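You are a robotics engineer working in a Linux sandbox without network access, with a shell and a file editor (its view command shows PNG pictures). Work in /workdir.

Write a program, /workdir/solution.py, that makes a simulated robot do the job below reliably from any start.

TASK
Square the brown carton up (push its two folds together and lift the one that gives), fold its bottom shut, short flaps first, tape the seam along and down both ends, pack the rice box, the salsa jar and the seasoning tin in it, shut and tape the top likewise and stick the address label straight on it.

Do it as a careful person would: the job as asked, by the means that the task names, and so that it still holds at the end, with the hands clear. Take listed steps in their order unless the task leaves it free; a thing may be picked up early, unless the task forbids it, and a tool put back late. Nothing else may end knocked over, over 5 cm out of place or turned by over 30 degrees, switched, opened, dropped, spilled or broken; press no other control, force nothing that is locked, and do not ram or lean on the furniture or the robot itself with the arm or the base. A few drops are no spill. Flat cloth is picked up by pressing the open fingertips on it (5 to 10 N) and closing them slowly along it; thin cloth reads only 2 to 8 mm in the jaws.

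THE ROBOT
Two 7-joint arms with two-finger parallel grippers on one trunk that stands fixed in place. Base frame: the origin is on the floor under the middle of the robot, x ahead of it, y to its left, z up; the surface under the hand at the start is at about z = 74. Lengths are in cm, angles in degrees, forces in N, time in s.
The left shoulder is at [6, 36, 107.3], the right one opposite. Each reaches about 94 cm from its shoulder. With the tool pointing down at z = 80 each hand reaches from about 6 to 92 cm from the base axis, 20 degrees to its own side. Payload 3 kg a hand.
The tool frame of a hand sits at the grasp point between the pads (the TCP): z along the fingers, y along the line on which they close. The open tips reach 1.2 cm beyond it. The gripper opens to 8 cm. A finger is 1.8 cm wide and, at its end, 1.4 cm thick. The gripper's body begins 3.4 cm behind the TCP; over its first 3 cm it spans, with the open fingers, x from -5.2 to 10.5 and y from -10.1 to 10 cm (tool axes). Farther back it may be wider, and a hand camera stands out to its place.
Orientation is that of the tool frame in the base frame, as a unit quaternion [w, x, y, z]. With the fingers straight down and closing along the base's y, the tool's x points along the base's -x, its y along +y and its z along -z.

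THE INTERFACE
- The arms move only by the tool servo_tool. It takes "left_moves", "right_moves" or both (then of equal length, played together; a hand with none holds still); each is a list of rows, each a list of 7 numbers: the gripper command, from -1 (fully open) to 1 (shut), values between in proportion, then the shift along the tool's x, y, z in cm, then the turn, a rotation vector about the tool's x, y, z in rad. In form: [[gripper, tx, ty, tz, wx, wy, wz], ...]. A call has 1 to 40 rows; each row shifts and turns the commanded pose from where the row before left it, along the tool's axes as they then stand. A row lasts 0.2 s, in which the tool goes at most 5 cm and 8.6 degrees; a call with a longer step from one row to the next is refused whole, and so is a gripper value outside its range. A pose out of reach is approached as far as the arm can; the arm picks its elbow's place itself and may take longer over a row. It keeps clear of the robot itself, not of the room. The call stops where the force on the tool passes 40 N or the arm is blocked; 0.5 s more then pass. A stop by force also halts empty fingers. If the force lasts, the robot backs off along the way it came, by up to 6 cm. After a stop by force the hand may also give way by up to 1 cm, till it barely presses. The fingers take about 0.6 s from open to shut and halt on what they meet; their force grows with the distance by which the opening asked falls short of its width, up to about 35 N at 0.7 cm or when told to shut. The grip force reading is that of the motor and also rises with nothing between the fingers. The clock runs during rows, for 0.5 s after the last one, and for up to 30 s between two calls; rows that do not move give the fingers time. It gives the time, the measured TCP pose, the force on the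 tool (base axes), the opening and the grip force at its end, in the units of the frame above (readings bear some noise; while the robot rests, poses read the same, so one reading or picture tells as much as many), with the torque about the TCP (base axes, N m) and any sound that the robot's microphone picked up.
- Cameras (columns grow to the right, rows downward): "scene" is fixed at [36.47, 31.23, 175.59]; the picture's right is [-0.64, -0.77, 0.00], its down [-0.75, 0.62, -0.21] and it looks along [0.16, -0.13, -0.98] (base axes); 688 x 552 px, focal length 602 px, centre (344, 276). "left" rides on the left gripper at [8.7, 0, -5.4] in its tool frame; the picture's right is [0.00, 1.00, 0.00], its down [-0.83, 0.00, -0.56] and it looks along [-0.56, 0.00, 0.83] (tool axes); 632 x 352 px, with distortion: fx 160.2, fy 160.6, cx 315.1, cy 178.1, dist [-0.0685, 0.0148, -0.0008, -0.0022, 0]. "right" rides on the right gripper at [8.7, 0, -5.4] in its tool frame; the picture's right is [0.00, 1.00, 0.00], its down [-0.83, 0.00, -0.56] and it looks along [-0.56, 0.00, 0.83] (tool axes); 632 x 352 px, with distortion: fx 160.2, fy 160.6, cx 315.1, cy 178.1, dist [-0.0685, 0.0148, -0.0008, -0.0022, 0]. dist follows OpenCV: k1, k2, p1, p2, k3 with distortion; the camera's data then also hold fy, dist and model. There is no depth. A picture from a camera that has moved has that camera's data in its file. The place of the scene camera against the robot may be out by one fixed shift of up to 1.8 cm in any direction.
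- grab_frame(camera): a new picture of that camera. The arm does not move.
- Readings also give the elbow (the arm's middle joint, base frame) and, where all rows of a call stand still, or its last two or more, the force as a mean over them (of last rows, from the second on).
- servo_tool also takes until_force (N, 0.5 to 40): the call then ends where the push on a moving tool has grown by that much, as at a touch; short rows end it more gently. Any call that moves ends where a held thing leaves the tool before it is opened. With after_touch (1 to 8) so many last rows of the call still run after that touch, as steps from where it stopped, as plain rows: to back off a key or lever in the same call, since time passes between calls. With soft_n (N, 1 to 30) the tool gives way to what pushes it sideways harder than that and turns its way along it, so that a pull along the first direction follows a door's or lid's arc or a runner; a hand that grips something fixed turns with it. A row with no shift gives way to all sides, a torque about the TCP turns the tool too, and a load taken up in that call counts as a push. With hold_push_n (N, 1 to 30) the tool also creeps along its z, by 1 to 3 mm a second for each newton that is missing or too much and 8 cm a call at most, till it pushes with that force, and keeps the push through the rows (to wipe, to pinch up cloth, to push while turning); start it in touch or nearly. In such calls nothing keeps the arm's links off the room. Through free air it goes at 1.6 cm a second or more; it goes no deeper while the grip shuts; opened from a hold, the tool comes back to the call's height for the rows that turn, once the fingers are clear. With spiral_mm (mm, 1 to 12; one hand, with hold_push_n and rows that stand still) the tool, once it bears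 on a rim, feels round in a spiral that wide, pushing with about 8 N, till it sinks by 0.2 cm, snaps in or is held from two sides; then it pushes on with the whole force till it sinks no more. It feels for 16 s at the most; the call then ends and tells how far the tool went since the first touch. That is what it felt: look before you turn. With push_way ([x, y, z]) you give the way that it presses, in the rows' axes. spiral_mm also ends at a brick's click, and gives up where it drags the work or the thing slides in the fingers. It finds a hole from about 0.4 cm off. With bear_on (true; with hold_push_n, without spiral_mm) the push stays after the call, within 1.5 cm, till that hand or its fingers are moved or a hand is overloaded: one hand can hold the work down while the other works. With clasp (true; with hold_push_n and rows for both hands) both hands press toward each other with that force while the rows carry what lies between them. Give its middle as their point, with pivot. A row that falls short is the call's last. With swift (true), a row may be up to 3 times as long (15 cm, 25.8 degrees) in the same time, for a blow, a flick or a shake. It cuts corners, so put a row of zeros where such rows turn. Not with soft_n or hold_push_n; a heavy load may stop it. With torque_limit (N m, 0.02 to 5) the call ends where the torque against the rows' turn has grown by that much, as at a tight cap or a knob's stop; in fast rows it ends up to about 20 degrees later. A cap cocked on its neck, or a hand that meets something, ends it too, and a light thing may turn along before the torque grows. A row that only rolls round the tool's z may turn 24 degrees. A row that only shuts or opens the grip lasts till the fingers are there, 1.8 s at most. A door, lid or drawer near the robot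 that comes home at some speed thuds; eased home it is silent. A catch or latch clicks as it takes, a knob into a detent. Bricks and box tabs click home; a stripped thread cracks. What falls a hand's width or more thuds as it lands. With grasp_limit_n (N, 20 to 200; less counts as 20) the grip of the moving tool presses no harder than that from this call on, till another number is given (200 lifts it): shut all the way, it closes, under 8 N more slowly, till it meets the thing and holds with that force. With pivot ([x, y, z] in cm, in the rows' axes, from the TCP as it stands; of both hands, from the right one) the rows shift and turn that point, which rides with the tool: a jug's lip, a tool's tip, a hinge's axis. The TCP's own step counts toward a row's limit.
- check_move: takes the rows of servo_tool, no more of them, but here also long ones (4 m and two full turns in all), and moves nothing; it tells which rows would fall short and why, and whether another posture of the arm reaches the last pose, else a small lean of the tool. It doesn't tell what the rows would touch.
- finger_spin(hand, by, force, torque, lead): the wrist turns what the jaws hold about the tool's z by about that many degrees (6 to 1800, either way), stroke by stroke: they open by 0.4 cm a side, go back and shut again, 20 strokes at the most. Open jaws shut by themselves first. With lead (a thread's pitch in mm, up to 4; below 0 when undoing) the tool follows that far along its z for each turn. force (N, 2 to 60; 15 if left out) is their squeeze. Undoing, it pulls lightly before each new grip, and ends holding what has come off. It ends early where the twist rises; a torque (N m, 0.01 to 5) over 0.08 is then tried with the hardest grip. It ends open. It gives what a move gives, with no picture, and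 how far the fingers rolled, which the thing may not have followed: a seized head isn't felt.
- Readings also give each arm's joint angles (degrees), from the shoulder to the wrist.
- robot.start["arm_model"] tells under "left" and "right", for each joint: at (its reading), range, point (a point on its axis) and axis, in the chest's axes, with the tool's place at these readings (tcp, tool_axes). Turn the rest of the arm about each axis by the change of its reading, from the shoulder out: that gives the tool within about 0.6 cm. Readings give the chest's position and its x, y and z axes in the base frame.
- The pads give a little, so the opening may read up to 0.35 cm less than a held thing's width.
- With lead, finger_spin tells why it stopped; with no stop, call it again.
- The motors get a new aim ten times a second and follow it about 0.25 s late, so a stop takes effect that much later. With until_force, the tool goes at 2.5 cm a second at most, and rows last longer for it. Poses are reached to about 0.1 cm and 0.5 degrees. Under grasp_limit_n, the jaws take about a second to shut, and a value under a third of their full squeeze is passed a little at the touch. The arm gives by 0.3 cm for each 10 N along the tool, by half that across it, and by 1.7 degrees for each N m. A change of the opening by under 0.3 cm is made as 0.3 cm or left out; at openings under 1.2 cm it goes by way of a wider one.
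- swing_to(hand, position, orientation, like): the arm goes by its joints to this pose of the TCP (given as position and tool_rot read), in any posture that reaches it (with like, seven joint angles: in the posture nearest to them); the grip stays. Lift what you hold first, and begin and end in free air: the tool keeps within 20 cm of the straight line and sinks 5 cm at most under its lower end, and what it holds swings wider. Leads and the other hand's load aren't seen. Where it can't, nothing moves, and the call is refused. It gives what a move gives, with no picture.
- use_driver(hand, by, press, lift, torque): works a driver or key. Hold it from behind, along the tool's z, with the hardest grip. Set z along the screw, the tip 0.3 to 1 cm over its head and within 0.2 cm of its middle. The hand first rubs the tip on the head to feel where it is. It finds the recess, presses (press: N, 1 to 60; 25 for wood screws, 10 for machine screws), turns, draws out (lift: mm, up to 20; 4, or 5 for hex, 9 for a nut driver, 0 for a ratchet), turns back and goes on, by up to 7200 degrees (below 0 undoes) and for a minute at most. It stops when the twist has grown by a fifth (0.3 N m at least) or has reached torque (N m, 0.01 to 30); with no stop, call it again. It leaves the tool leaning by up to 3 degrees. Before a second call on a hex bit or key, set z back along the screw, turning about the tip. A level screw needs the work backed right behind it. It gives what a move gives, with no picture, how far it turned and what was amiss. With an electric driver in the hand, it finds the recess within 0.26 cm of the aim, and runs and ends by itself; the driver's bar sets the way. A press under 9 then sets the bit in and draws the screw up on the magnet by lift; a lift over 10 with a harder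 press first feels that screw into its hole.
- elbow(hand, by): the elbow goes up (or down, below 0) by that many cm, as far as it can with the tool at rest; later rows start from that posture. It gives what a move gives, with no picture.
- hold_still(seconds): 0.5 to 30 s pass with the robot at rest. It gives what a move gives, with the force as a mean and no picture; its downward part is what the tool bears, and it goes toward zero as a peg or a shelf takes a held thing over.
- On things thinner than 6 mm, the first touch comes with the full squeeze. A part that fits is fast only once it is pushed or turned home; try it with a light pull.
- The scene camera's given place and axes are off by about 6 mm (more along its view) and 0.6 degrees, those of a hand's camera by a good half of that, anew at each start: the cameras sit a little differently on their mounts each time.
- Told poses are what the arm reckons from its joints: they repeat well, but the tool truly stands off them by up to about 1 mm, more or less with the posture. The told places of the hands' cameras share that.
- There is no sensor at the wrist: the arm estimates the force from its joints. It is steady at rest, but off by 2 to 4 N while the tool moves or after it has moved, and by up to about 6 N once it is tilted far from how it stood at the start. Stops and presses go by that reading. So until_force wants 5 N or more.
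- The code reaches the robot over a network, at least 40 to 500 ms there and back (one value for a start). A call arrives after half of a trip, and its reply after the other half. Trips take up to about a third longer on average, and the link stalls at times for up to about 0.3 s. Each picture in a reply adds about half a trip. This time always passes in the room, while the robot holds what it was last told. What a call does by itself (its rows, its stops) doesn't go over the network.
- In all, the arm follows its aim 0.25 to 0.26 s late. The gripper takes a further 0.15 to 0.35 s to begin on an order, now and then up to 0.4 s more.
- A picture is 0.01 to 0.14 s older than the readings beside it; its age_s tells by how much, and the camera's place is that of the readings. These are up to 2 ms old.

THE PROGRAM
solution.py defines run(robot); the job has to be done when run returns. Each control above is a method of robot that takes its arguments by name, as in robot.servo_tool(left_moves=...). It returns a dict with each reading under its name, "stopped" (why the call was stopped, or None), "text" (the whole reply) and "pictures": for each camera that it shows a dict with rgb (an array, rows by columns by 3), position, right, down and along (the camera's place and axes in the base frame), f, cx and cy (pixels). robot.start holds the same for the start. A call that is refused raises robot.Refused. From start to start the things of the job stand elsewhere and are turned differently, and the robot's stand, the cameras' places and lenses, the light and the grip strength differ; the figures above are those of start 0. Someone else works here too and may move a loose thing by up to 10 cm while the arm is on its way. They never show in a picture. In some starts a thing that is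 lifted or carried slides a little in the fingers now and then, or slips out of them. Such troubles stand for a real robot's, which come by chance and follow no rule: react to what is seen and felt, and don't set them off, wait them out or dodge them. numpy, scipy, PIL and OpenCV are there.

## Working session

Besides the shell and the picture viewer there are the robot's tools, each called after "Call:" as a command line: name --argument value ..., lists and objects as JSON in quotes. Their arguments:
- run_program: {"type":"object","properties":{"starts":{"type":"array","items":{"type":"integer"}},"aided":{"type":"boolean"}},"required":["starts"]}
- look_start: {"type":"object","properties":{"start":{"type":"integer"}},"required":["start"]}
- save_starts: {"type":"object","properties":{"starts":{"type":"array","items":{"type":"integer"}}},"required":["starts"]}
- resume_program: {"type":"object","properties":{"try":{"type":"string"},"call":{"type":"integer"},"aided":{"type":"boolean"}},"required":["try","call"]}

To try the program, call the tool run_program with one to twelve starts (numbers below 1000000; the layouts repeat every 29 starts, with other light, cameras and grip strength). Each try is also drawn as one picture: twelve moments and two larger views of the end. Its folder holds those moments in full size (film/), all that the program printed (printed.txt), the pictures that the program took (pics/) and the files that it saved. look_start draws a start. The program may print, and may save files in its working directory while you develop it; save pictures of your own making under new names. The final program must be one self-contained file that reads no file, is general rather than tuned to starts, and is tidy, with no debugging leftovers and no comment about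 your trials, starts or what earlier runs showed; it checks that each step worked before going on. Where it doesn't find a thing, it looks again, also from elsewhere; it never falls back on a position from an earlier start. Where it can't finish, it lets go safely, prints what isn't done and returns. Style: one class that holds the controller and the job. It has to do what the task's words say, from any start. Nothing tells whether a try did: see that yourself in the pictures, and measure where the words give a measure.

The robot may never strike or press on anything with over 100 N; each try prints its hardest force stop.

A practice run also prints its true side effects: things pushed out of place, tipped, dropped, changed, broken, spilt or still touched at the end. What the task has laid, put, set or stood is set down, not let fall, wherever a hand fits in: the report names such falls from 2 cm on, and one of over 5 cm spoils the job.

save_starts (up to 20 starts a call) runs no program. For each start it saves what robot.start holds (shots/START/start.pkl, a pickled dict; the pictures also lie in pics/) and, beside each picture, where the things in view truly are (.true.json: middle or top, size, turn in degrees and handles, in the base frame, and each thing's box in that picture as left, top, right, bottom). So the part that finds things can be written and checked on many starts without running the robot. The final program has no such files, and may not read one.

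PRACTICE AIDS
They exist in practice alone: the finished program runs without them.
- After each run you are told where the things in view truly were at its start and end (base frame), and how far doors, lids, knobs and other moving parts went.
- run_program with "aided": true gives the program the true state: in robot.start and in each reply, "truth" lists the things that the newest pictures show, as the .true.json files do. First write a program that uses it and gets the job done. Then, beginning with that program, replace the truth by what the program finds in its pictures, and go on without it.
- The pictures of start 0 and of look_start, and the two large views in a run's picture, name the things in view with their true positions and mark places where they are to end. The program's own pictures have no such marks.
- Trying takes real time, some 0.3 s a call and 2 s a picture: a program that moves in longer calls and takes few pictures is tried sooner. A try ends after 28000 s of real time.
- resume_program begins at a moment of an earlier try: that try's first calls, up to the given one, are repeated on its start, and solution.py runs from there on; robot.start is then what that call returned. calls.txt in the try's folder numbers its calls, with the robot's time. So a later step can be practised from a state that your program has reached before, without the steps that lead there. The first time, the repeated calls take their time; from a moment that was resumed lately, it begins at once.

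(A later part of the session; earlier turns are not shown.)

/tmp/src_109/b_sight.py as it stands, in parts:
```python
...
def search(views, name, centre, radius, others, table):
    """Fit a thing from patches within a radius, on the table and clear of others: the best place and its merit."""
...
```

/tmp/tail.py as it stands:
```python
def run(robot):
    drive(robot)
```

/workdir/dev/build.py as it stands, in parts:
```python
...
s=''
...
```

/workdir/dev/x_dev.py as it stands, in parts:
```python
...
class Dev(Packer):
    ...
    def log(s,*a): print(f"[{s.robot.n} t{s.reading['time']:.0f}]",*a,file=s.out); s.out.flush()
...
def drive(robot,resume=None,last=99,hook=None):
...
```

View /tmp/m.png

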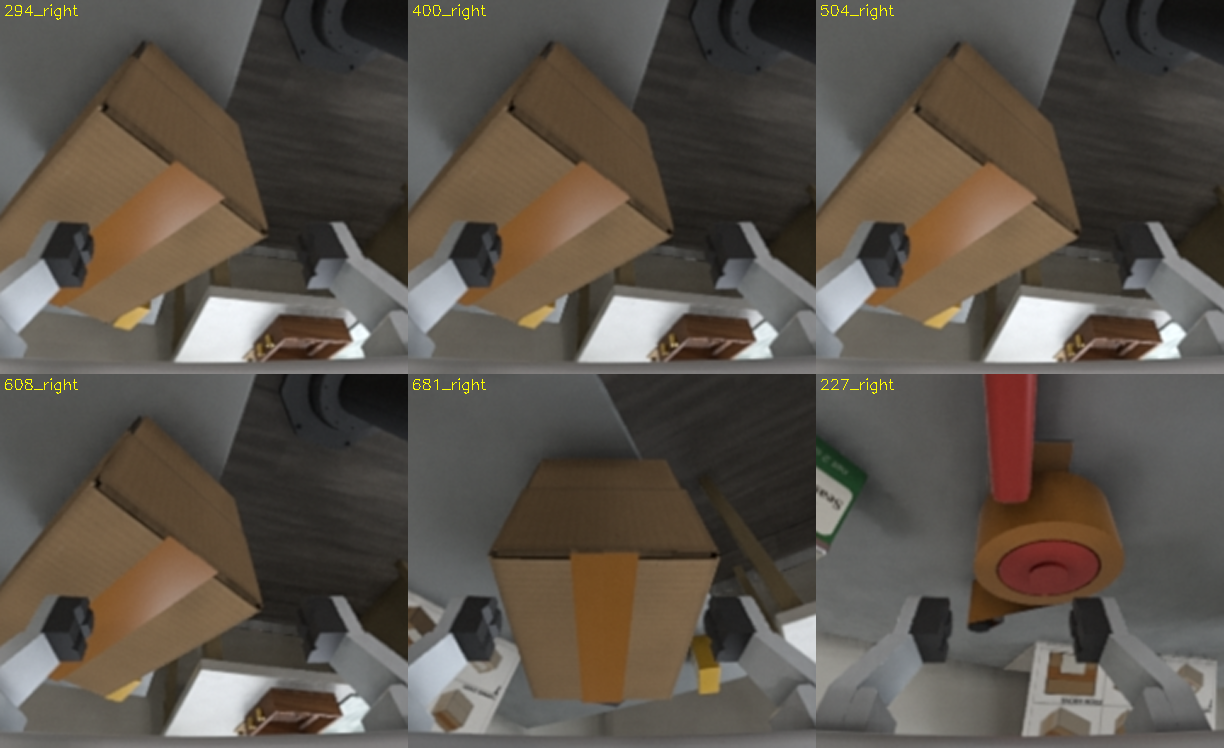

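```bash
cd /workdir && cat dev/go.sh; cat dev/build.py | head -60; ls dev; grep -n "def feel" -A40 src/c_motion.py; grep -n "^def rolling" -B2 -A14 src/b_ways.py
```

```text
#!/bin/sh
# usage: go.sh "args of drive" [appendix]
cd /workdir; printf 'def run(robot):\n    drive(robot%s)\n' "${1:+,$1}" > /tmp/tail.py; python dev/build.py dev/x_dev.py ${2:-/tmp/tail.py}; python -c "import ast;ast.parse(open('solution.py').read())"
import sys,glob
s=''
for f in sorted(glob.glob('/workdir/src/*.py')):
    t=open(f).read().strip('\n'); s+=('' if not s else '\n\n' if t.startswith('    ') else '\n\n\n')+t
for a in sys.argv[1:]: s+='\n\n\n'+open(a).read()
open('/workdir/solution.py','w').write(s.rstrip('\n')+'\n')
__pycache__
allp.py
base.py
build.py
data.py
diag.py
e1.py
ed.py
ev.py
ex.py
f1.py
fin.py
go.sh
iktest.py
kin.py
last.py
lay.py
lay2.py
lbl_t.py
lg
lint.py
map.py
mkset.py
mont.py
off.py
plan.py
py
see.py
shots.py
t_aside.py
t_enter.py
t_fit.py
t_label.py
t_lay.py
t_lid.py
t_map.py
t_packed.py
t_plan.py
t_search.py
t_survey.py
t_table.py
t_tape.py
t_tape2.py
t_tape3.py
t_why.py
tails.py
tl
vs.py
vset.py
vw.py
walls.py
x_dev.py
x_reach.py
x_survey.py
x_topple.py
x_topple2.py
285:    def feel(self, hand, direction, force, enough=bool):
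286-        """Go on in small steps until the hand pushes with a force, or something yields just short of it."""
287-        free, pushes = self.force(hand), []
288-        for _ in range(22):
289-            self.go(hand, shift(*0.2 * direction) @ self.aim[hand], rest=1)
290-            pushes.append((free - self.force(hand)) @ direction / force)
291-            if pushes[-1] > 1 or sum(push > 0.7 for push in pushes) > 2 or enough():
292-                return
293-        raise RuntimeError(f"the {hand} hand feels nothing")
294-
295-    def grip(self, opening, *hands):
296-        self.opening.update({hand: min(opening, OPEN) for hand in hands})
297-        self.move({hand: [self.aim[hand]] for hand in hands}, rest=4, jolts=1)
298-
299-    def rise(self, *hands):
300-        low = {hand: [self.gate(hand, self.aim[hand])] for hand in hands if self.aim[hand][2, 3] < HIGH - 0.5}
301-        if low:
302-            self.move(low)
303-
304-    def enter(self, ways, blocks, detour=True):
305-        """Bring the hands high above the beginnings of their ways, in postures that suit the ways."""
306-        self.rise(*ways)
307-        refusal = "it is out of reach"
308-        gates = {hand: self.gate(hand, way[0]) for hand, way in ways.items()}
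309-        for _, chosen in list(itertools.islice(self.plans(ways, blocks), 12)):
310-            try:
311-                for hand, (track, straight) in chosen.items():
312-                    if not straight:
313-                        self.swing(hand, gates[hand], track[0])
314-                self.move({hand: [gates[hand]] for hand in ways})
315-                if self.in_reach(ways):
316-                    return
317-            except self.troubles as error:
318-                refusal = str(error)
319-                if "force" in refusal or "held thing" in refusal:
320-                    raise
321-        if not detour:
322-            raise RuntimeError(refusal)
323-        for hand in ways:
324-            self.park(hand)
325-        self.enter(ways, blocks, detour=False)
215-
216-
217:def rolling(hinge, along, up, tilt):
218-    """The right hand, with the gun's roller at a point and its handle raised by the tilt."""
219-    return shift(along, 0, hinge + up) @ turn(Y, tilt) @ turn(X, 90) @ np.linalg.inv(ROLLER) @ GUN_GRIP
220-
221-
222-def pressing(hinge, along, up, tilt):
223-    """The left hand, with one finger on each long flap."""
224-    return touching((along, 0, hinge + up), turn(Y, -tilt) @ pointing(-Z, -X), (0.9 * np.sign(tilt), 0, TIP))
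225-
226-
227-def taping(hinge):
228-    """Roll the tape up the far wall, along the seam and down the near wall, and draw the gun off to cut it.
229-
230-    Each part but the first begins where the roller is felt to bear on a face.
231-    """
```

```bash
cd /workdir && grep -n "def drive" -A60 dev/x_dev.py; grep -n "felt" runs/108_start2045/log.txt | head -20 | cut -c1-150; grep -n "felt" runs/108_start2036/log.txt | head -8 | cut -c1-150
```

```text
93:def drive(robot,resume=None,last=99,hook=None):
94-    s,first=start(robot,resume); t0=time.time(); hook and hook(s)
95-    for i,(name,step,worked) in enumerate(s.steps()):
96-        if i<first: continue
97-        save(s,i); s.step=i
98-        if i>last: break
99-        s.log('STEP',i,name)
100-        def check():
101-            try: r=worked()
102-            except s.troubles as e: s.log('CHECK ERROR',repr(e)[:150]); s.issues.append(f'{i}@{s.robot.n}:check {str(e)[:50]}'); raise
103-            if not r: s.log('NOT DONE'); s.issues.append(f'{i}@{s.robot.n}:notdone')
104-            return r
105-        try: trouble=s.attempt(step,check)
106-        except Exception as e: s.log(traceback.format_exc()[-900:]); trouble=repr(e)
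107-        if trouble: save(s,99); print('FAILED',i,name,trouble[:150]); break
108-        if i==0: s.log(s.places,s.table.round(2).tolist())
109-    else: save(s,i+1); print('all done')
110-    if s.issues: print(*s.issues[:8],sep=' | ')
111-    s.log('END real',round(time.time()-t0)); return s
112-def attach(robot,folder,step,calls):
113-    s,_=start(robot,(folder,step)); s.robot.n=calls; s.out=sys.stdout
114-    s.aim={h:s.pose(h) for h in HANDS}; s.opening={h:round(s.width(h)*2)/2 for h in HANDS}; return s
115-def status(s,tag='',file=None):
116-    o=[]
117-    for h in HANDS:
118-        o.append(f"{h[0]} {s.pose(h)[:3,3]} F{s.force(h)} q{s.joints(h).round(0)}")
119-    a,b=s.robot_balls('left')[4:,None],s.robot_balls('right')[None,4:]
120-    g=np.linalg.norm(a[...,:3]-b[...,:3],axis=-1)-a[...,3]-b[...,3]
121-    print(tag,re.sub(' +',' ',' | '.join(o)).replace('. ',' '),f'gap {g.min():.1f}',np.unravel_index(g.argmin(),g.shape)[0]+4,np.unravel_index(g.argmin(),g.shape)[1]+4,file=file)
122-def shot(s,cam,name,key='address'):
123-    from PIL import Image
124-    r=s.note(s.robot.grab_frame(camera=cam)); Image.fromarray(r['pictures'][cam]['rgb']).save(name+'.png')
125-    P=np.linalg.inv(frame(s.places['carton']))
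126-    print(name,*[(apply(P,[x['centre']])[0].round(1).tolist(),round(wrap(x.get('yaw',0)-s.places['carton'][2],90),1),x.get('tilt'),x.get('foot_top_z')) for x in r.get('truth') or [] if key in x['name']])
117:[190 t386]      felt 1.2 [0.3, 1.0, 0.6, 1.7, 3.1, 4.0] 4.0 w 2.2
122:[198 t399]      felt 1.2 [0.0, 0.5, 0.5, 1.0, 5.5] 11.3 w 2.2
134:[210 t430]      felt 1.0 [3.6, 3.4, 2.7, 4.2] 7.2 w 2.2
383:[552 t1041]      felt 1.2 [0.5, 0.4, 1.0, 2.1, 3.2, 4.2] 4.2 w 2.2
388:[558 t1051]      felt 0.8 [2.0, 2.2, 3.3] 8.3 w 2.18
400:[571 t1083]      felt 1.2 [0.6, 0.2, 1.1, 4.8, 6.2] 5.1 w 2.21
434:[638 t1192]      felt 1.0 [-0.4, 0.6, 0.9, 4.9] 9.5 w 4.33
445:[663 t1236]      felt 0.8 [1.4, 1.9, 4.3] 7.5 w 4.36
456:[689 t1281]      felt 1.0 [0.1, -0.7, 0.5, 4.1] 8.3 w 4.3
467:[715 t1328]      felt 1.0 [-0.2, 0.2, 0.4, 4.4] 8.5 w 4.3
478:[741 t1374]      felt 1.0 [0.4, 1.4, 2.2, 5.6] 8.7 w 4.34
489:[767 t1420]      felt 1.0 [0.3, 0.3, 1.3, 4.8] 8.0 w 4.32
78:[137 t311]      felt 1.4 [0.1, 0.2, 1.6, 2.5, 3.6, 4.4] 4.4 w 2.19
83:[144 t323]      felt 1.0 [0.5, 0.7, 0.9, 2.3] 7.1 w 2.19
95:[158 t357]      felt 1.4 [1.0, 0.8, 0.1, 0.8, 1.8, 4.4] 6.6 w 2.19
231:[382 t772]      felt 1.6 [0.9, 1.4, 2.4, 3.9, 4.3, 6.3] 6.3 w 2.19
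236:[390 t786]      felt 1.2 [0.1, 0.8, 1.2, 1.1, 2.3] 7.4 w 2.19
249:[405 t821]      felt 1.6 [0.4, 1.0, 0.9, 1.8, 2.7, 5.4] 8.0 w 2.19
282:[466 t924]      felt 1.0 [0.7, 1.0, 1.0, 4.7] 8.2 w 4.39
289:[483 t958]      felt 0.8 [-0.3, 2.2, 6.9] 10.7 w 0.0
```

```bash
cd /workdir && cat dev/fin.py; cat dev/tails.py; python dev/fin.py 109 3001 3003 3004 3005 3006 3007; cp /tmp/m.png /tmp/m1.png;  python dev/fin.py 109 3008 3009 3010 3011 3012; cp /tmp/m.png /tmp/m2.png
```

```text
# fin.py run starts... -> /tmp/m.png : per start one row: bottom ends, packed view, top ends, last view
import sys,glob,json,cv2,numpy as np
run=sys.argv[1]; rows=[]
for s in sys.argv[2:]:
    d=f'/workdir/runs/{run}_start{s}/pics'
    P=[]
    for f in sorted(glob.glob(d+'/*.json'),key=lambda f:(int(f.split('/')[-1].split('_')[0]),f)):
        n,cam=f.split('/')[-1][:-5].split('_')
        if cam=='scene' or n=='000': continue
        j=json.load(open(f)); P.append((int(n),cam,j,f[:-5]+'.png'))
    ns={p[0] for p in P}
    single=[p for p in P if p[0]-1 not in ns and p[0]+1 not in ns and abs(p[2]['along'][2]+0.83)<0.03]
    bot=[p for p in single if abs(p[2]['position'][2]-107)<1.2][-2:]
    top=[p for p in single if abs(p[2]['position'][2]-98.9)<1.2 and p[0]>bot[-1][0]+150][-2:]
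    # packed view: the pair two looks before the last gun pick / top taping
    pairs=[p for p in P if p[1]=='left' and p[0]+1 in ns and p[0]<top[0][0]]
    def dark(p):
        return 0
    print(s,'bottom',[p[0] for p in bot],'top',[p[0] for p in top],'pairs',[p[0] for p in pairs][-6:])
    ims=[]
    def crop(p,x0=216,x1=416,y0=20,y1=220):
        im=cv2.imread(p[3]); im=im[y0:y1,x0:x1].astype(float); im=np.clip(im*130/np.percentile(im,70),0,255).astype(np.uint8).copy()
        im=cv2.resize(im,(200,200),interpolation=cv2.INTER_CUBIC)
        cv2.putText(im,f'{s}:{p[0]}',(2,12),0,0.4,(0,255,255),1); return im
    ims=[crop(p) for p in bot+top]
    packed=pairs[-3]
    ims.append(crop(packed,150,310,70,230))
    ims.append(crop(P[-2],150,310,50,210))
    rows.append(np.hstack(ims))
cv2.imwrite('/tmp/m.png',np.vstack(rows))
# tails.py run starts... : length of the tape's tails, from the pictures of a final run
import sys,glob,json,cv2,numpy as np
sys.path.insert(0,'/workdir')
from solution import *
from multiprocessing import Pool
run=sys.argv[1]
def pic(f):
    j=json.load(open(f[:-4]+'.json')); j['rgb']=cv2.imread(f)[:,:,::-1].copy(); return j
def tool_of(p):
    R=np.column_stack([p['right'],p['down'],p['along']]); C=np.column_stack([(0,1,0),(-0.829,0,-0.559),(-0.559,0,0.829)])
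    T=np.eye(4); T[:3,:3]=Rotation.from_matrix(R@C.T).as_matrix(); T[:3,3]=np.array(p['position'])-T[:3,:3]@np.array([8.7,0,-5.4]); return T
def one(s):
    d=f'/workdir/runs/{run}_start{s}/pics'
    P=sorted((int(f.split('/')[-1].split('_')[0]),f.split('_')[-1][:-4],f) for f in glob.glob(d+'/*.png') if 'scene' not in f)
    first={h:pic(f) for n,h,f in P if n==0}
    mounts={h:mount_error(p,tool_of(p)) for h,p in first.items()}; tints={h:tint_of(p) for h,p in first.items()}
    def view(h,f):
        p=pic(f); T=tool_of(p); v=untinted(make_view(p,T[:3,:3]@mounts[h]),tints[h])
        v=unhidden(v,hand_balls(T[None],8).reshape(-1,4)); return balanced(v,{},AHEAD),T
    ns={p[0] for p in P}; out=[]; ims=[]; cache={}
    for i,(n,h,f) in enumerate(P):
        if n==0 or n-1 in ns or n+1 in ns: continue
        T=tool_of(pic(f))
        if T[2,2]>-0.995: continue
        state='bottom taped' if abs(T[2,3]-101.35)<0.15 else 'top taped' if abs(T[2,3]-93.55)<0.15 else None
        if not state: continue
        k=max(j for j in range(i) if P[j][0]+1 in ns and P[j][0]>0)
        if k not in cache:
            vs=[view(*P[j][1:]) for j in (k,k+1)]
            mid=(vs[0][1][:2,3]+vs[1][1][:2,3])/2
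            cache[k]=search([v for v,_ in vs],state,mid,15,{},AHEAD)
        place,merit=cache[k]; place=np.array([*place[:2],wrap(place[2],180)]); pose=frame(place)
        end=np.sign(apply(np.linalg.inv(pose),T[:3,3])[0,0]); top=bounds(state)[1][2]
        v,_=view(h,f)
        ys,zs=np.meshgrid(np.arange(-9,9,0.1),np.arange(1.5,-10.5,-0.1))
        rgb=sample(v['rgb'],project(v,apply(pose,np.dstack([np.full_like(ys,end*(LONG+SKIN)),ys,top+zs]))))
        t=np.log((rgb[...,0]+.02)/(rgb[...,2]+.02)); y=np.abs(ys[0])
        prof=np.median(t[:,y<1.5],1)-np.median(t[:,(y>4)&(y<6)],1); prof=cv2.GaussianBlur(prof[:,None],(1,7),0)[:,0]
        lev=np.median(prof[(zs[:,0]<-1.3)&(zs[:,0]>-2.3)]); bad=np.where((zs[:,0]<-1.8)&(prof<lev/2))[0]
        L=-zs[bad[0],0] if len(bad) else 10
        out.append(f"{state[0]}{'far' if end>0 else 'near'}@{n}={L:.1f}")
        im=np.uint8(np.clip(rgb[:,:,::-1]*130/np.percentile(rgb[30:],80),0,255)).copy()
        for c in range(0,11): cv2.line(im,(0,15+10*c),(6 if c%5 else 14,15+10*c),(255,255,0))
        cv2.putText(im,out[-1],(20,114),0,0.4,(0,255,255),1); ims.append(im[:,:150])
    ims=(ims+[np.zeros((120,150,3),np.uint8)]*8)[:8]
    return f"{s}: "+' '.join(out),np.hstack(ims)
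if __name__=='__main__':
    with Pool(4) as p: R=p.map(one,sys.argv[2:])
    print('\n'.join(r[0] for r in R)); cv2.imwrite('/tmp/m.png',np.vstack([r[1] for r in R]))
3001 bottom [227, 237] top [480, 489] pairs [293, 323, 353, 383, 401, 471]
3003 bottom [185, 193] top [439, 448] pairs [251, 282, 312, 340, 359, 432]
3004 bottom [218, 229] top [483, 492] pairs [285, 318, 350, 379, 398, 476]
3005 bottom [219, 226] top [489, 496] pairs [289, 327, 362, 392, 408, 482]
3006 bottom [188, 196] top [466, 474] pairs [255, 303, 338, 369, 387, 458]
3007 bottom [230, 237] top [592, 599] pairs [354, 385, 414, 432, 513, 585]
3008 bottom [210, 219] top [490, 497] pairs [295, 326, 357, 387, 407, 483]
3009 bottom [176, 183] top [441, 449] pairs [242, 274, 309, 340, 358, 434]
3010 bottom [313, 321] top [565, 572] pairs [382, 410, 440, 468, 484, 558]
3011 bottom [245, 252] top [506, 515] pairs [308, 340, 372, 408, 425, 498]
3012 bottom [174, 182] top [443, 451] pairs [241, 275, 307, 335, 354, 436]
```

View /tmp/m1.png

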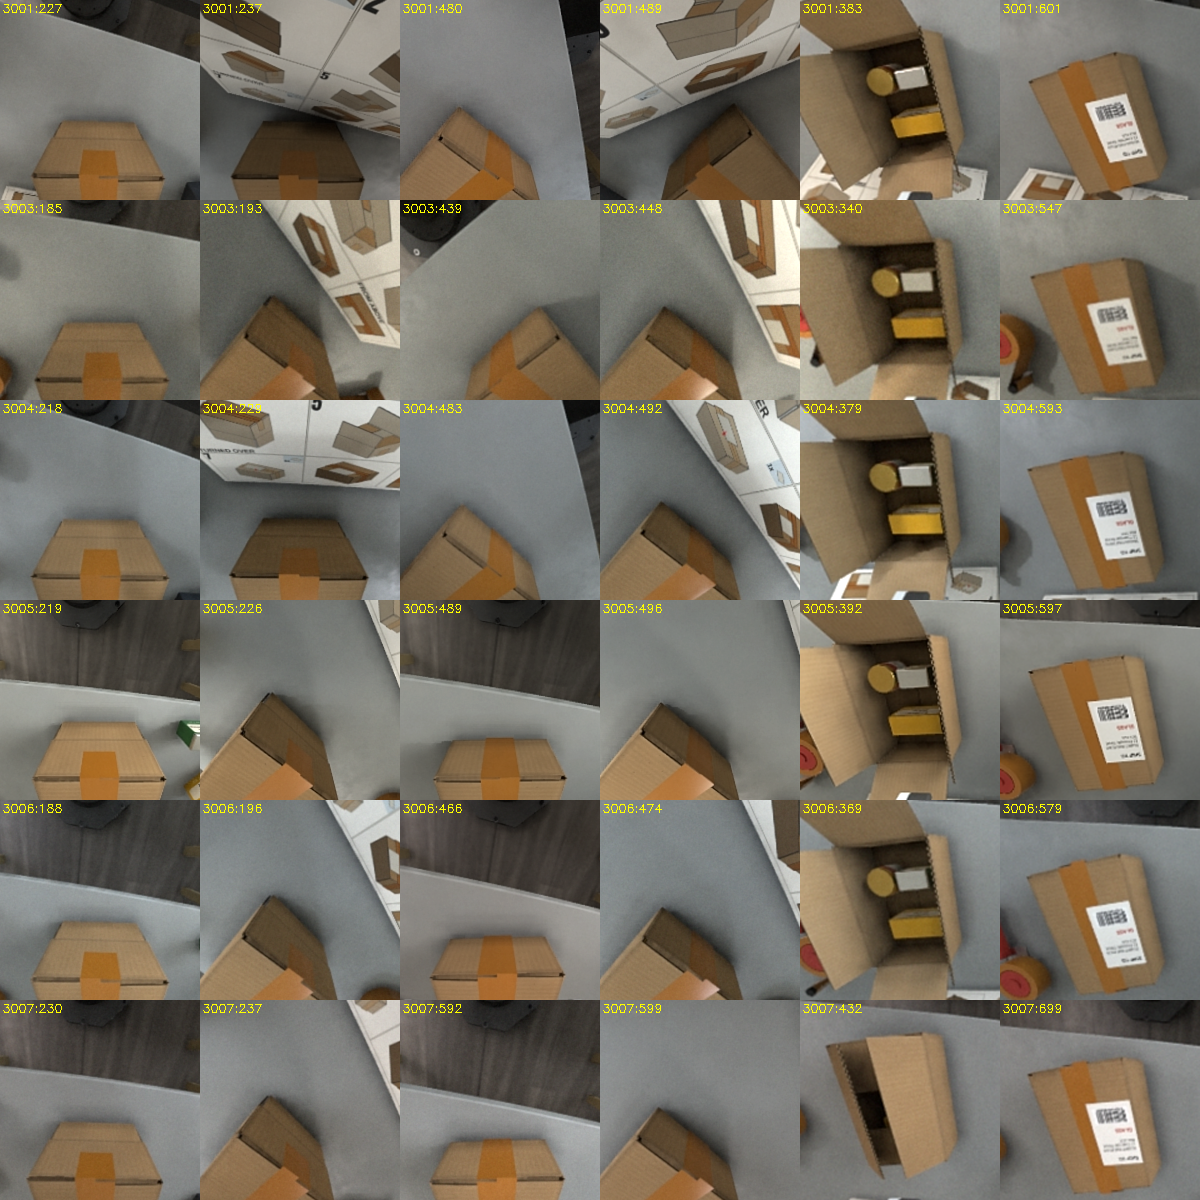

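View /tmp/m2.png

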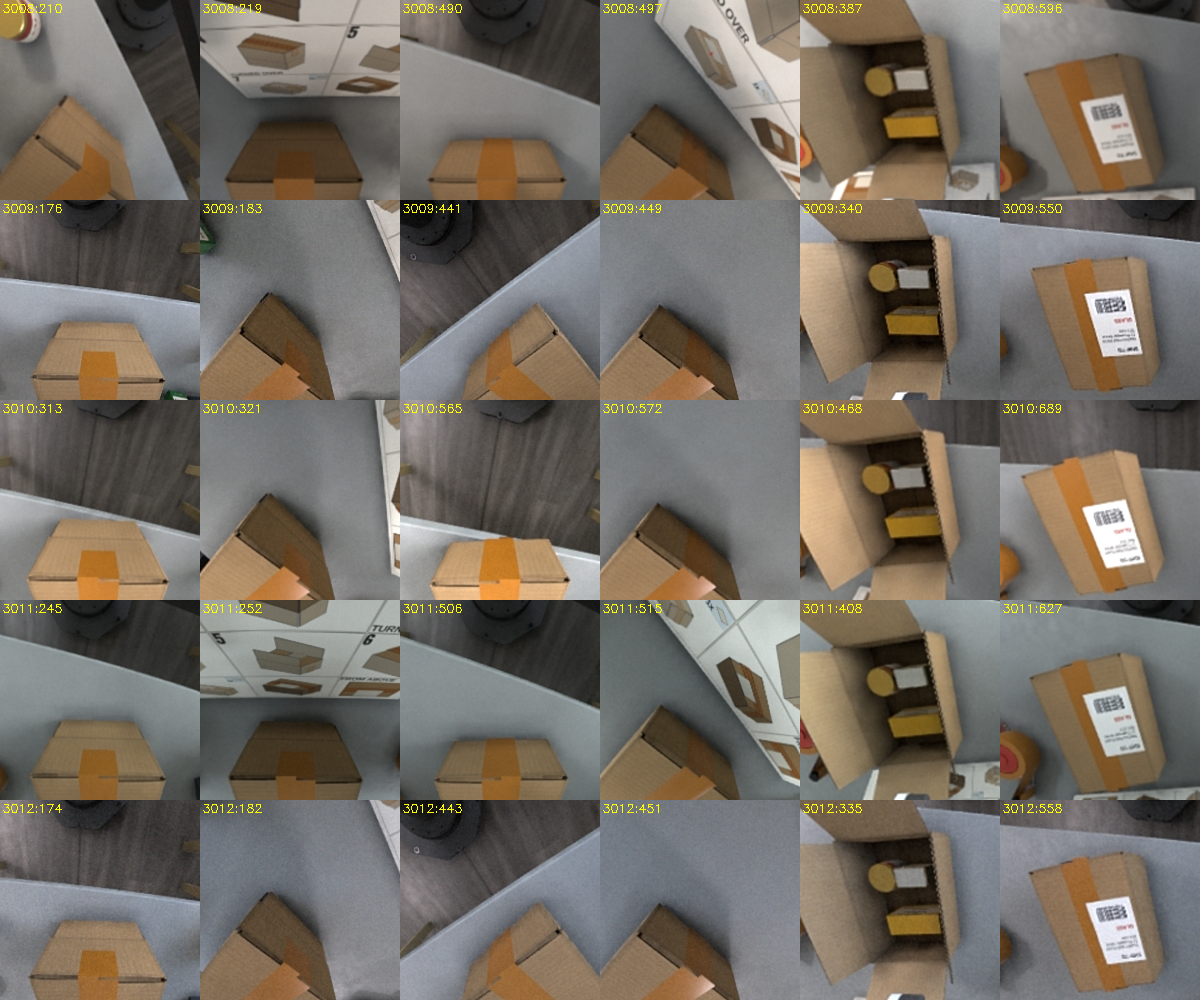

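```bash
cd /workdir && grep -n "def attempt" -A24 src/d_job.py; cat > /tmp/tail2.py <<'E'
def run(robot):
    def hook(s):
        taped=s.taped
        def once(*a):
            r=taped(*a)
            if not r: raise KeyError('stop')
            return r
        s.taped=once
    drive(robot,last=4,hook=hook)
E
dev/go.sh "" /tmp/tail2.py; tail -12 solution.py; dev/py - <<'E'
import cv2,numpy as np
im=cv2.imread('/workdir/runs/109_start3007/pics/414_left.png'); cv2.imwrite('/tmp/m.png',cv2.resize(im[50:250,130:400],None,fx=1.5,fy=1.5))
E
```

```text
547:    def attempt(self, step, worked):
548-        """Do a step until it is seen to have worked; give the last trouble if it never does."""
549-        self.shunned, self.rooted = {hand: [] for hand in HANDS}, set()
550-        for _ in range(6):
551-            trouble = "it does not look done"
552-            for action in (step, worked, worked, worked):
553-                try:
554-                    done = action()
555-                except Exception as error:
556-                    done, trouble = None, str(error)
557-                    self.let_go()
558-                if self.held or (action is worked and done is not None):
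559-                    break
560-            if done or done is None:
561-                break
562-        return None if done else trouble
563-
564-    def became(self, before, after):
565-        self.inspect(after, before)
566-        return self.state == after
567-
568-    def steps(self):
569-        """The steps of the job: what each is, how it is done, and how it is checked."""
570-        def perform(script):
571-            return partial(self.perform, either_way(script))



def run(robot):
    def hook(s):
        taped=s.taped
        def once(*a):
            r=taped(*a)
            if not r: raise KeyError('stop')
            return r
        s.taped=once
    drive(robot,last=4,hook=hook)
```

View /tmp/m.png

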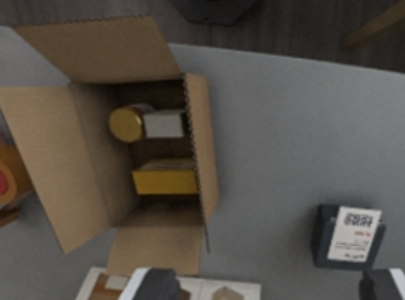

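Call:
run_program --starts '[3002]' --aided false

```text
start 3002: the program crashed; ended at 0 s after 0 calls; force stops 0; side effects: none; picture: runs/110_start3002/film.png
truly, at the start (base frame, cm): rice box middle [83.7, 5.6, 77.6], turned -152.0 degrees; brown carton inside top [61.9, -20.1, 82.3], turned -116.0 degrees; salsa jar middle [34.0, -43.3, 77.5], turned -112.0 degrees; seasoning tin middle [84.8, -29.3, 77.7], turned -70.0 degrees; address label middle [89.6, -13.5, 81.5], turned -98.0 degrees; brown carton back bottom flap middle [50.7, -32.4, 75.1], turned to 0.0 degrees (shut 90.0, open 0.0); brown carton back wall middle [58.9, -36.4, 75.1], turned to 178.0 degrees (shut 90.0, open 0.0); red tape gun middle [39.0, -63.6, 76.9], turned -12.0 degrees; brown carton back top flap middle [67.1, -40.5, 75.1], turned to 0.0 degrees (shut 90.0, open 0.0); brown carton front bottom flap middle [57.7, -18.1, 74.2], turned to 0.0 degrees (shut 90.0, open 0.0); brown carton left bottom flap middle [59.6, -15.1, 74.8], turned to 0.0 degrees (shut 90.0, open 0.0); brown carton left wall middle [67.5, -18.9, 74.8], turned to 2.0 degrees (shut 90.0, open 0.0); brown carton front top flap middle [74.1, -26.1, 74.2], turned to 0.0 degrees (shut 90.0, open 0.0); brown carton left top flap middle [75.3, -22.8, 74.8], turned to 0.0 degrees (shut 90.0, open 0.0)
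truly, at the end (base frame, cm): rice box middle [83.7, 5.6, 77.6], turned -152.0 degrees; brown carton inside top [61.9, -20.1, 82.3], turned -116.0 degrees; salsa jar middle [34.0, -43.3, 77.5], turned -112.0 degrees; seasoning tin middle [84.8, -29.3, 77.7], turned -70.0 degrees; address label middle [89.6, -13.5, 81.5], turned -98.0 degrees; brown carton back bottom flap middle [50.7, -32.4, 75.1], turned to 0.0 degrees (shut 90.0, open 0.0); brown carton back wall middle [58.9, -36.4, 75.1], turned to 178.0 degrees (shut 90.0, open 0.0); red tape gun middle [39.0, -63.6, 76.9], turned -12.0 degrees; brown carton back top flap middle [67.1, -40.5, 75.1], turned to 0.0 degrees (shut 90.0, open 0.0); brown carton front bottom flap middle [57.7, -18.1, 74.2], turned to 0.0 degrees (shut 90.0, open 0.0); brown carton left bottom flap middle [59.6, -15.1, 74.8], turned to 0.0 degrees (shut 90.0, open 0.0); brown carton left wall middle [67.5, -18.9, 74.8], turned to 2.0 degrees (shut 90.0, open 0.0); brown carton front top flap middle [74.1, -26.1, 74.2], turned to 0.0 degrees (shut 90.0, open 0.0); brown carton left top flap middle [75.3, -22.8, 74.8], turned to 0.0 degrees (shut 90.0, open 0.0)
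truly, parts that move: brown carton back bottom flap turns from 90 (shut) to 0 (open) degrees: 0 at the start, 0 to 0 on the way, 0 at the end; brown carton back wall turns from 90 (shut) to 0 (open) degrees: 178 at the start, 178 to 178 on the way, 178 at the end; brown carton back top flap turns from 90 (shut) to 0 (open) degrees: 0 at the start, 0 to 0 on the way, 0 at the end; brown carton front bottom flap turns from 90 (shut) to 0 (open) degrees: 0 at the start, 0 to 0 on the way, 0 at the end; brown carton left bottom flap turns from 90 (shut) to 0 (open) degrees: 0 at the start, 0 to 0 on the way, 0 at the end; brown carton left wall turns from 90 (shut) to 0 (open) degrees: 2 at the start, 2 to 2 on the way, 2 at the end; brown carton front top flap turns from 90 (shut) to 0 (open) degrees: 0 at the start, 0 to 0 on the way, 0 at the end; brown carton left top flap turns from 90 (shut) to 0 (open) degrees: 0 at the start, 0 to 0 on the way, 0 at the end
Traceback (most recent call last):
  File "solution.py", line 1998, in run
    drive(robot,last=4,hook=hook)
    ~~~~~^^^^^^^^^^^^^^^^^^^^^^^^
  File "solution.py", line 1957, in drive
    save(s,i); s.step=i
    ~~~~^^^^^
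  File "solution.py", line 1952, in save
    d={k:v for k,v in s.__dict__.items() if k not in('robot','out','troubles')}; d['calls']=s.robot.n; d['held']=None; pickle.dump(d,open(f'state{i}.pkl','wb'))
                                                                                                                       ~~~~~~~~~~~^^^^^^^^^^^^^^^^^^^^^^^^^^^^^^
AttributeError: Can't get local object 'run.<locals>.hook.<locals>.once'
```

```bash
cd /workdir && cat > /tmp/tail2.py <<'E'
def run(robot):
    def hook(s):
        taped=type(s).taped
        def once(*a):
            r=taped(*a)
            if not r: s.log('NOT TAPED'); s.out.flush(); raise SystemExit
            return r
        type(s).taped=once
    try: drive(robot,last=4,hook=hook)
    except SystemExit: print('stopped')
E
dev/go.sh "" /tmp/tail2.py
```

```text
(no output)
```

Call:
run_program --starts '[3002]' --aided false

```text
start 3002: the program ran to its end; ended at 500 s after 220 calls; force stops 0; side effects: none; picture: runs/111_start3002/film.png
truly, at the start (base frame, cm): rice box middle [83.7, 5.6, 77.6], turned -152.0 degrees; brown carton inside top [61.9, -20.1, 82.3], turned -116.0 degrees; salsa jar middle [34.0, -43.3, 77.5], turned -112.0 degrees; seasoning tin middle [84.8, -29.3, 77.7], turned -70.0 degrees; address label middle [89.6, -13.5, 81.5], turned -98.0 degrees; brown carton back bottom flap middle [50.7, -32.4, 75.1], turned to 0.0 degrees (shut 90.0, open 0.0); brown carton back wall middle [58.9, -36.4, 75.1], turned to 178.0 degrees (shut 90.0, open 0.0); red tape gun middle [39.0, -63.6, 76.9], turned -12.0 degrees; brown carton back top flap middle [67.1, -40.5, 75.1], turned to 0.0 degrees (shut 90.0, open 0.0); brown carton front bottom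 flap middle [57.7, -18.1, 74.2], turned to 0.0 degrees (shut 90.0, open 0.0); brown carton left bottom flap middle [59.6, -15.1, 74.8], turned to 0.0 degrees (shut 90.0, open 0.0); brown carton left wall middle [67.5, -18.9, 74.8], turned to 2.0 degrees (shut 90.0, open 0.0); brown carton front top flap middle [74.1, -26.1, 74.2], turned to 0.0 degrees (shut 90.0, open 0.0); brown carton left top flap middle [75.3, -22.8, 74.8], turned to 0.0 degrees (shut 90.0, open 0.0)
truly, at the end (base frame, cm): brown carton middle [58.3, -15.8, 87.1], turned -165.0 degrees; rice box middle [83.7, 5.6, 77.6], turned -152.0 degrees; brown carton inside top [60.5, -23.7, 91.6], turned -165.0 degrees; salsa jar middle [34.0, -43.3, 77.5], turned -112.0 degrees; seasoning tin middle [34.0, -78.0, 77.7], turned -136.0 degrees; address label middle [89.6, -13.5, 81.5], turned -98.0 degrees; brown carton left bottom flap middle [67.7, -21.7, 91.8], turned to 90.0 degrees (shut 90.0, open 0.0); brown carton left wall middle [71.7, -20.6, 87.1], turned to 89.3 degrees (shut 90.0, open 0.0); brown carton back bottom flap middle [61.4, -27.7, 92.2], turned to 90.1 degrees (shut 90.0, open 0.0); brown carton front bottom flap middle [59.4, -19.7, 92.2], turned to 90.3 degrees (shut 90.0, open 0.0); brown carton back wall middle [62.5, -31.6, 87.1], turned to 90.7 degrees (shut 90.0, open 0.0); brown carton left top flap middle [71.7, -20.6, 78.4], turned to -0.2 degrees (shut 90.0, open 0.0); brown carton right bottom flap middle [53.1, -25.8, 91.8], turned to 90.0 degrees (shut 90.0, open 0.0); brown carton back top flap middle [62.5, -31.6, 78.0], turned to 0.3 degrees (shut 90.0, open 0.0); brown carton front top flap middle [58.4, -15.9, 78.0], turned to 2.0 degrees (shut 90.0, open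 0.0); brown carton right wall middle [49.1, -26.8, 87.1], turned to 89.3 degrees (shut 90.0, open 0.0)
truly, parts that move: brown carton back bottom flap turns from 90 (shut) to 0 (open) degrees: 0 at the start, 0 to 90.3 on the way, 90.1 at the end; brown carton back wall turns from 90 (shut) to 0 (open) degrees: 178 at the start, 45.7 to 178 on the way, 90.7 at the end; brown carton back top flap turns from 90 (shut) to 0 (open) degrees: 0 at the start, 0 to 1.2 on the way, 0.3 at the end; brown carton front bottom flap turns from 90 (shut) to 0 (open) degrees: 0 at the start, 0 to 90.3 on the way, 90.3 at the end; brown carton left bottom flap turns from 90 (shut) to 0 (open) degrees: 0 at the start, 0 to 162.7 on the way, 90 at the end; brown carton left wall turns from 90 (shut) to 0 (open) degrees: 2 at the start, 2 to 134.3 on the way, 89.3 at the end; brown carton front top flap turns from 90 (shut) to 0 (open) degrees: 0 at the start, 0 to 2 on the way, 2 at the end; brown carton left top flap turns from 90 (shut) to 0 (open) degrees: 0 at the start, -0.3 to 0 on the way, -0.2 at the end
```

```bash
cd /workdir; cat runs/111_start3002/printed.txt; sed -n '/STEP 4/,$p' runs/111_start3002/log.txt | cut -c1-170
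```

```text
[134 t323] STEP 4 tape its bottom
[134 t323]   chose [0, array([ 60.2, -23.9,  13.8]), None] 0s
[134 t323]   chose ['right', array([-1. ,  0. , -0.3, -4. , -1.7,  2.6]), 2.2, 4.6] 0s
[141 t342]      swing right [  64.   61. -130.  143.   57.   84.  -77.] off 1.0
[144 t347]      mv r [ 34.8 -64.3  86.7] F[ 0.7 -1.6  0.9] w4.58
[145 t347]   see gun [ 39.1 -63.6 -12.2] 0.79 moved [-0.  -0.   0.4] err None None
[146 t349]      mv r [ 34.7 -64.4  81.7] F[ 0.3 -0.9  1.9] w4.58
[147 t349]   see gun [ 39.1 -63.5 -11.3] 0.52 moved [0.1 0.1 0.8] err None None
[148 t353]      mv r [ 34.8 -64.5  76.6] F[0.6 0.  1.6] w4.58
[149 t355]      mv r [ 34.8 -64.5  76.6] F[1.1 0.  3.3] w2.21
[150 t356]      mv r [ 34.8 -64.4  78.5] F[ 0.5 -0.3 -4.9] w2.19
[153 t365]      swing right [ 113.  -21. -117.  102.   55.   90.   39.] off 6.0
[156 t374]      mv l [ 52.3 -25.8 100.8] F[ 0.6 -0.2  0.8] w8.0 r [ 72.3 -20.1 118.6] F[ 0.6 -0.2 -4.8] w2.19
[157 t376]      mv l [ 52.3 -25.8  95.1] F[-1.4  2.2  8.5] w7.95
[158 t378]      mv l [ 52.3 -25.9  94. ] F[ 0.5  1.4 14.5] w7.85
[159 t381]      mv r [ 74.3 -19.7 105.7] F[-0.1 -0.2 -3.9] w2.19
[166 t390]    >> heard: rip 
[166 t390]      felt 1.4 [0.7, 0.8, 0.5, 2.1, 3.2, 4.5] 4.5 w 2.21
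[167 t393]    >> heard: rip 
[167 t393]      mv r [ 72.4 -20.1 110.2] F[ 4.3  1.  -5.7] w2.23
[168 t397]      mv r [ 70.9 -20.5 112.8] F[ 1.4  0.5 -4.5] w2.21
[173 t403]    >> heard: rip 
[173 t403]      felt 1.0 [0.7, 1.0, 0.7, 2.7] 7.7 w 2.21
[174 t406]    >> heard: rip, rip 
[174 t406]      mv r [ 61.5 -22.9 111.7] F[2.6 0.8 4.2] w2.19
[175 t410]      mv l [ 55.2  -8.1 103.9] F[-0.3  0.1  1.9] w8.0
[176 t416]    >> heard: rip, rip, rip 
[176 t416]      mv r [ 41.  -27.9 106.5] F[ 0.4 -1.1  2.9] w2.21
[177 t419]      mv l [ 66.8 -21.9  97.4] F[-0.5 -0.2 -0.2] w8.0
[178 t422]      mv l [ 66.8 -21.8  96. ] F[-0.4 -0.7  9.3] w7.9
[179 t424]    >> heard: rip 
[179 t424]      mv r [ 36.8 -29.  106.5] F[ 0.9 -1.   1.4] w2.21
[180 t430]      mv r [ 30.7 -30.5  99.6] F[ 2.1 -0.6 -3.3] w2.21
[186 t438]    >> heard: rip 
[186 t438]      felt 1.2 [2.6, 2.8, 2.9, 3.3, 5.4] 6.6 w 2.21
[187 t441]    >> heard: rip 
[187 t441]      mv r [ 31.9 -30.1  96.2] F[-5.9 -2.9 -2.8] w2.21
[188 t444]    >> heard: snap 
[188 t444]      mv r [ 34.  -29.6 104.5] F[ 0.8  0.4 -5.4] w2.21
[189 t448]      mv l [ 64.  -10.2 109.9] F[0.8 1.1 0.8] w8.0 r [ 52.5 -33.5 122.9] F[-1.   0.4 -4.1] w2.21
[190 t452]      swing right [  64.   60. -130.  142.   57.   84.  -78.] off 1.0
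[193 t456]      holding gun True 2.19 grip 23.9
[194 t458]      mv r [ 34.9 -64.4  79.1] F[ 0.6 -0.8 -4. ] w2.21
[195 t461]      mv r [ 34.8 -64.5  76.6] F[ 0.5 -1.  -1.9] w2.21
[197 t464]      mv r [ 34.8 -64.5  76.7] F[ 0.8 -0.5 -0.2] w4.6
[204 t472]   see bottom taped [ 60.3 -23.7  15.2] 0.84 moved [0.2 0.2 1.3] 
[204 t472]   merits bottom taped=0.84 bottom folded=0.80
[204 t472]   tape? [-10.5  18.3] True
[209 t485]      swing right [ 45. -32. -29. 139. -16.  71.  10.] off 3.0
[212 t488]      mv r [ 45.2 -27.8 101.4] F[-0.5 -1.4  0.1] w8.0
[213 t488]   tape? [-11.8  16.3] True
[219 t499]      mv r [ 74.9 -22.7 101.3] F[ 0.6  0.  -0.9] w8.0
[220 t499]   tape? [11.8 16.3] True
[220 t499] END real 456
```

```bash
cd /workdir && dev/py - <<'E'
import re,glob,numpy as np
t=[(int(l.split()[0]),float(l.split()[1]),l.split()[3]) for l in open('/workdir/runs/109_start3002/calls.txt') if l[0].isdigit()]
d=[(t[i][0],t[i][1]-t[i-1][1],t[i][2]) for i in range(1,len(t))]
runs=[];cur=[]
for n,dt,k in d:
    if k=='servo_tool' and 1.15<dt<1.45: cur.append(n)
    else:
        if len(cur)>=2: runs.append((cur[0],len(cur)))
        cur=[]
print(runs)
rows=[]
for log in sorted(glob.glob('/workdir/runs/*/log.txt')):
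    run=log.split('/')[-2]
    if int(run[:3])<85: continue
    L=open(log).read().split('\n'); f=[]; step=None
    for l in L:
        m=re.search(r'STEP (\d+)',l)
        if m: step=int(m[1]); f=[]
        m=re.search(r'felt ([\d.]+) \[(.*?)\] (-?[\d.]+) w ([\d.]+)',l)
        if m and step in(4,13) and 2<float(m[4])<3: f.append((float(m[1]),[float(x) for x in m[2].split(',') if x.strip()]+[float(m[3])],float(m[4])))
        m=re.search(r'tape\? \[-11.8.*\] (\w+)',l)
        if m and len(f)>=3: rows.append((run,step,f[-1],m[1],f[-2],f[-3])); f=[]
print(len(rows))
for r in rows:
    if r[3]!='True' or r[2][0]<1.0 or r[2][1][0]>2: print(r[:4])
import collections
print(sorted(collections.Counter(r[2][0] for r in rows).items()))
for k,name in((2,'near'),(4,'top'),(5,'far')):
    a=np.array([r[k][1][0] for r in rows]); print(name,np.percentile(a,[0,10,50,90,100]).round(1), 'steps',np.percentile([r[k][0] for r in rows],[0,10,50,90,100]))
E
```

```text
[(184, 7), (193, 5), (205, 3), (261, 8), (271, 5), (283, 4), (340, 9), (351, 5), (363, 2), (420, 7), (429, 5), (441, 2), (488, 6), (496, 5), (508, 3)]
161
('085_start46', 4, (2.4, [4.9, 5.6, 6.5, 5.8, 4.9, 5.2, 6.6], 2.35), 'True')
('085_start46', 13, (2.6, [5.2, 5.3, 6.1, 6.4, 5.9, 6.5, 7.0], 2.45), 'True')
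('085_start54', 13, (2.0, [4.7, 5.6, 6.1, 6.2, 6.1, 6.4, 7.0], 2.38), 'True')
('085_start56', 4, (2.2, [4.8, 5.6, 5.8, 6.1, 5.9, 6.4, 7.1], 2.35), 'True')
('086_start35', 4, (2.4, [4.0, 4.7, 5.0, 5.1, 5.9, 5.9, 6.5], 2.38), 'True')
('086_start40', 4, (1.2, [3.4, 2.1, 2.8, 1.6, 4.0, 6.6], 2.21), 'True')
('086_start53', 4, (2.8, [5.1, 5.6, 5.7, 6.1, 5.9, 5.6, 5.6], 2.43), 'True')
('086_start53', 13, (2.4, [5.3, 5.9, 4.8, 5.8, 6.0, 5.1, 5.1], 2.43), 'True')
('086_start55', 4, (2.8, [5.5, 5.6, 5.6, 5.1, 4.9, 6.4, 6.4], 2.43), 'True')
('093_start1039', 4, (1.0, [2.1, 1.8, 2.1, 4.7, 6.6], 2.21), 'True')
('093_start73', 4, (2.0, [2.8, 2.3, 1.4, 5.0, 5.8, 6.3, 7.0], 2.31), 'True')
('097_start2013', 4, (1.8, [2.3, 1.9, 2.3, 4.3, 5.2, 5.2, 6.1], 2.21), 'True')
('097_start2022', 4, (2.0, [-0.2, -0.2, 2.2, 4.0, 5.4, 6.3, 7.8], 2.18), 'False')
('104_start2030', 4, (1.6, [0.3, 0.4, 2.1, 3.8, 4.2, 5.5, 8.3], 2.2), 'False')
('104_start2033', 4, (2.8, [4.2, 4.1, 3.8, 4.3, 4.7, 4.6, 4.7], 2.4), 'True')
('108_start2039', 4, (1.6, [2.3, 1.2, 1.7, 4.4, 5.8, 6.0, 8.2], 2.18), 'True')
('108_start2045', 4, (1.0, [3.6, 3.4, 2.7, 4.2, 7.2], 2.2), 'True')
('108_start2060', 4, (1.2, [2.3, 2.8, 3.1, 2.5, 5.3, 7.1], 2.18), 'True')
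('108_start2060', 13, (1.2, [2.2, 2.2, 1.2, 4.3, 6.2, 8.3], 2.18), 'True')
('111_start3002', 4, (1.2, [2.6, 2.8, 2.9, 3.3, 5.4, 6.6], 2.21), 'True')
[(1.0, 13), (1.2, 27), (1.4, 52), (1.6, 33), (1.8, 18), (2.0, 8), (2.2, 1), (2.4, 3), (2.6, 2), (2.8, 4)]
near [-2.  -0.4  0.6  2.2  5.5] steps [1.  1.2 1.4 2.  2.8]
top [-1.8 -0.3  0.3  1.1  2.2] steps [0.6 0.8 1.  1.2 1.6]
far [-3.2 -0.9  0.1  1.2  4.3] steps [0.6 1.  1.4 1.6 2.6]
```

```bash
cd /workdir && grep -n "felt" dev/x_dev.py; grep -n "self.feel(" src/*.py; dev/py - <<'E'
import re,glob,numpy as np
rows=[];lab=[]
for log in sorted(glob.glob('/workdir/runs/*/log.txt')):
    run=log.split('/')[-2]
    if int(run[:3])<88: continue
    L=open(log).read().split('\n'); f=[]; step=None
    for l in L:
        m=re.search(r'STEP (\d+)',l)
        if m: step=int(m[1]); f=[]
        m=re.search(r'felt ([\d.]+) \[(.*?)\] (-?[\d.]+) w ([\d.]+)',l)
        if m:
            r=(float(m[1]),[float(x) for x in m[2].split(',') if x.strip()]+[float(m[3])],float(m[4]))
            if step in(4,13): f.append(r)
            elif step in (15,16): lab.append((step,r))
        m=re.search(r'tape\? \[-11.8.*\] (\w+)',l)
        if m and len(f)>=3: rows.append((run,step,f[-1],m[1],f[-2],f[-3])); f=[]
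for k,name in((2,'near'),(4,'top'),(5,'far')):
    R=[r for r in rows if r[k][0]<=1.41]
    a=np.array([r[k][1][-1]-r[k][1][0] for r in R]); b=np.array([r[k][1][0] for r in R]); c=np.array([r[k][1][1]-r[k][1][0] for r in R])
    print(name,len(R),'last - first',np.percentile(a,[0,10,50,90,100]).round(1),'first',np.percentile(b,[0,10,50,90,100]).round(1),'second-first',np.percentile(c,[0,10,50,90,100]).round(1))
print('near last',np.percentile([r[2][1][-1] for r in rows],[0,10,50,90,100]))
for r in rows:
    if r[3]!='True': print(r)
for st in (15,16):
    R=[r for s,r in lab if s==st]; print(st,len(R),'first',np.percentile([r[1][0] for r in R],[0,10,50,90,99,100]).round(1),'steps',np.percentile([r[0] for r in R],[0,10,50,90,100]))
E
```

```text
73:        finally: s.QUIET=False; s.log('     felt',round((s.aim[h]-a)[:3,3]@d,1),H[-6:],round(float((f0-s.force(h))@d),1),'w',s.width(h))
src/d_job.py:413:        self.feel("right", direction, 6.5, lambda: self.width("right") > width + give or (
src/d_job.py:494:        self.feel(hand, -Z, 7)
src/d_job.py:515:                self.feel(hand, -Z, 7)
near 71 last - first [3.6 5.3 6.7 8.  8.8] first [-1.2 -0.3  0.6  1.7  3.6] second-first [-1.1 -0.5  0.2  1.1  1.8]
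top 119 last - first [ 4.9  6.3  7.6 10.2 12.6] first [-1.8 -0.3  0.4  1.1  2.2] second-first [-1.4 -0.4  0.2  1.   4.2]
far 94 last - first [0.9 3.2 4.5 5.6 7. ] first [-2.9 -0.8  0.2  1.1  2.4] second-first [-2.2 -1.   0.2  1.4  2.5]
near last [4.7  6.46 7.15 8.3  9.4 ]
('097_start2022', 4, (2.0, [-0.2, -0.2, 2.2, 4.0, 5.4, 6.3, 7.8], 2.18), 'False', (1.2, [0.3, 0.6, -0.1, 0.4, 4.6, 9.5], 2.18), (1.8, [-0.5, 0.0, 1.1, 2.6, 3.4, 3.9, 3.9], 2.18))
('104_start2030', 4, (1.6, [0.3, 0.4, 2.1, 3.8, 4.2, 5.5, 8.3], 2.2), 'False', (1.2, [-1.8, -2.7, -1.8, -0.2, 5.5, 8.9], 2.2), (1.4, [0.4, 0.3, 1.4, 3.0, 3.7, 6.2, 6.2], 2.2))
15 81 first [-1.6 -0.9  0.1  1.   1.3  1.4] steps [0.8 1.  1.2 1.6 1.8]
16 510 first [-3.  -0.8  0.1  1.   3.   6.1] steps [0.4 0.6 0.7 0.8 1. ]
```

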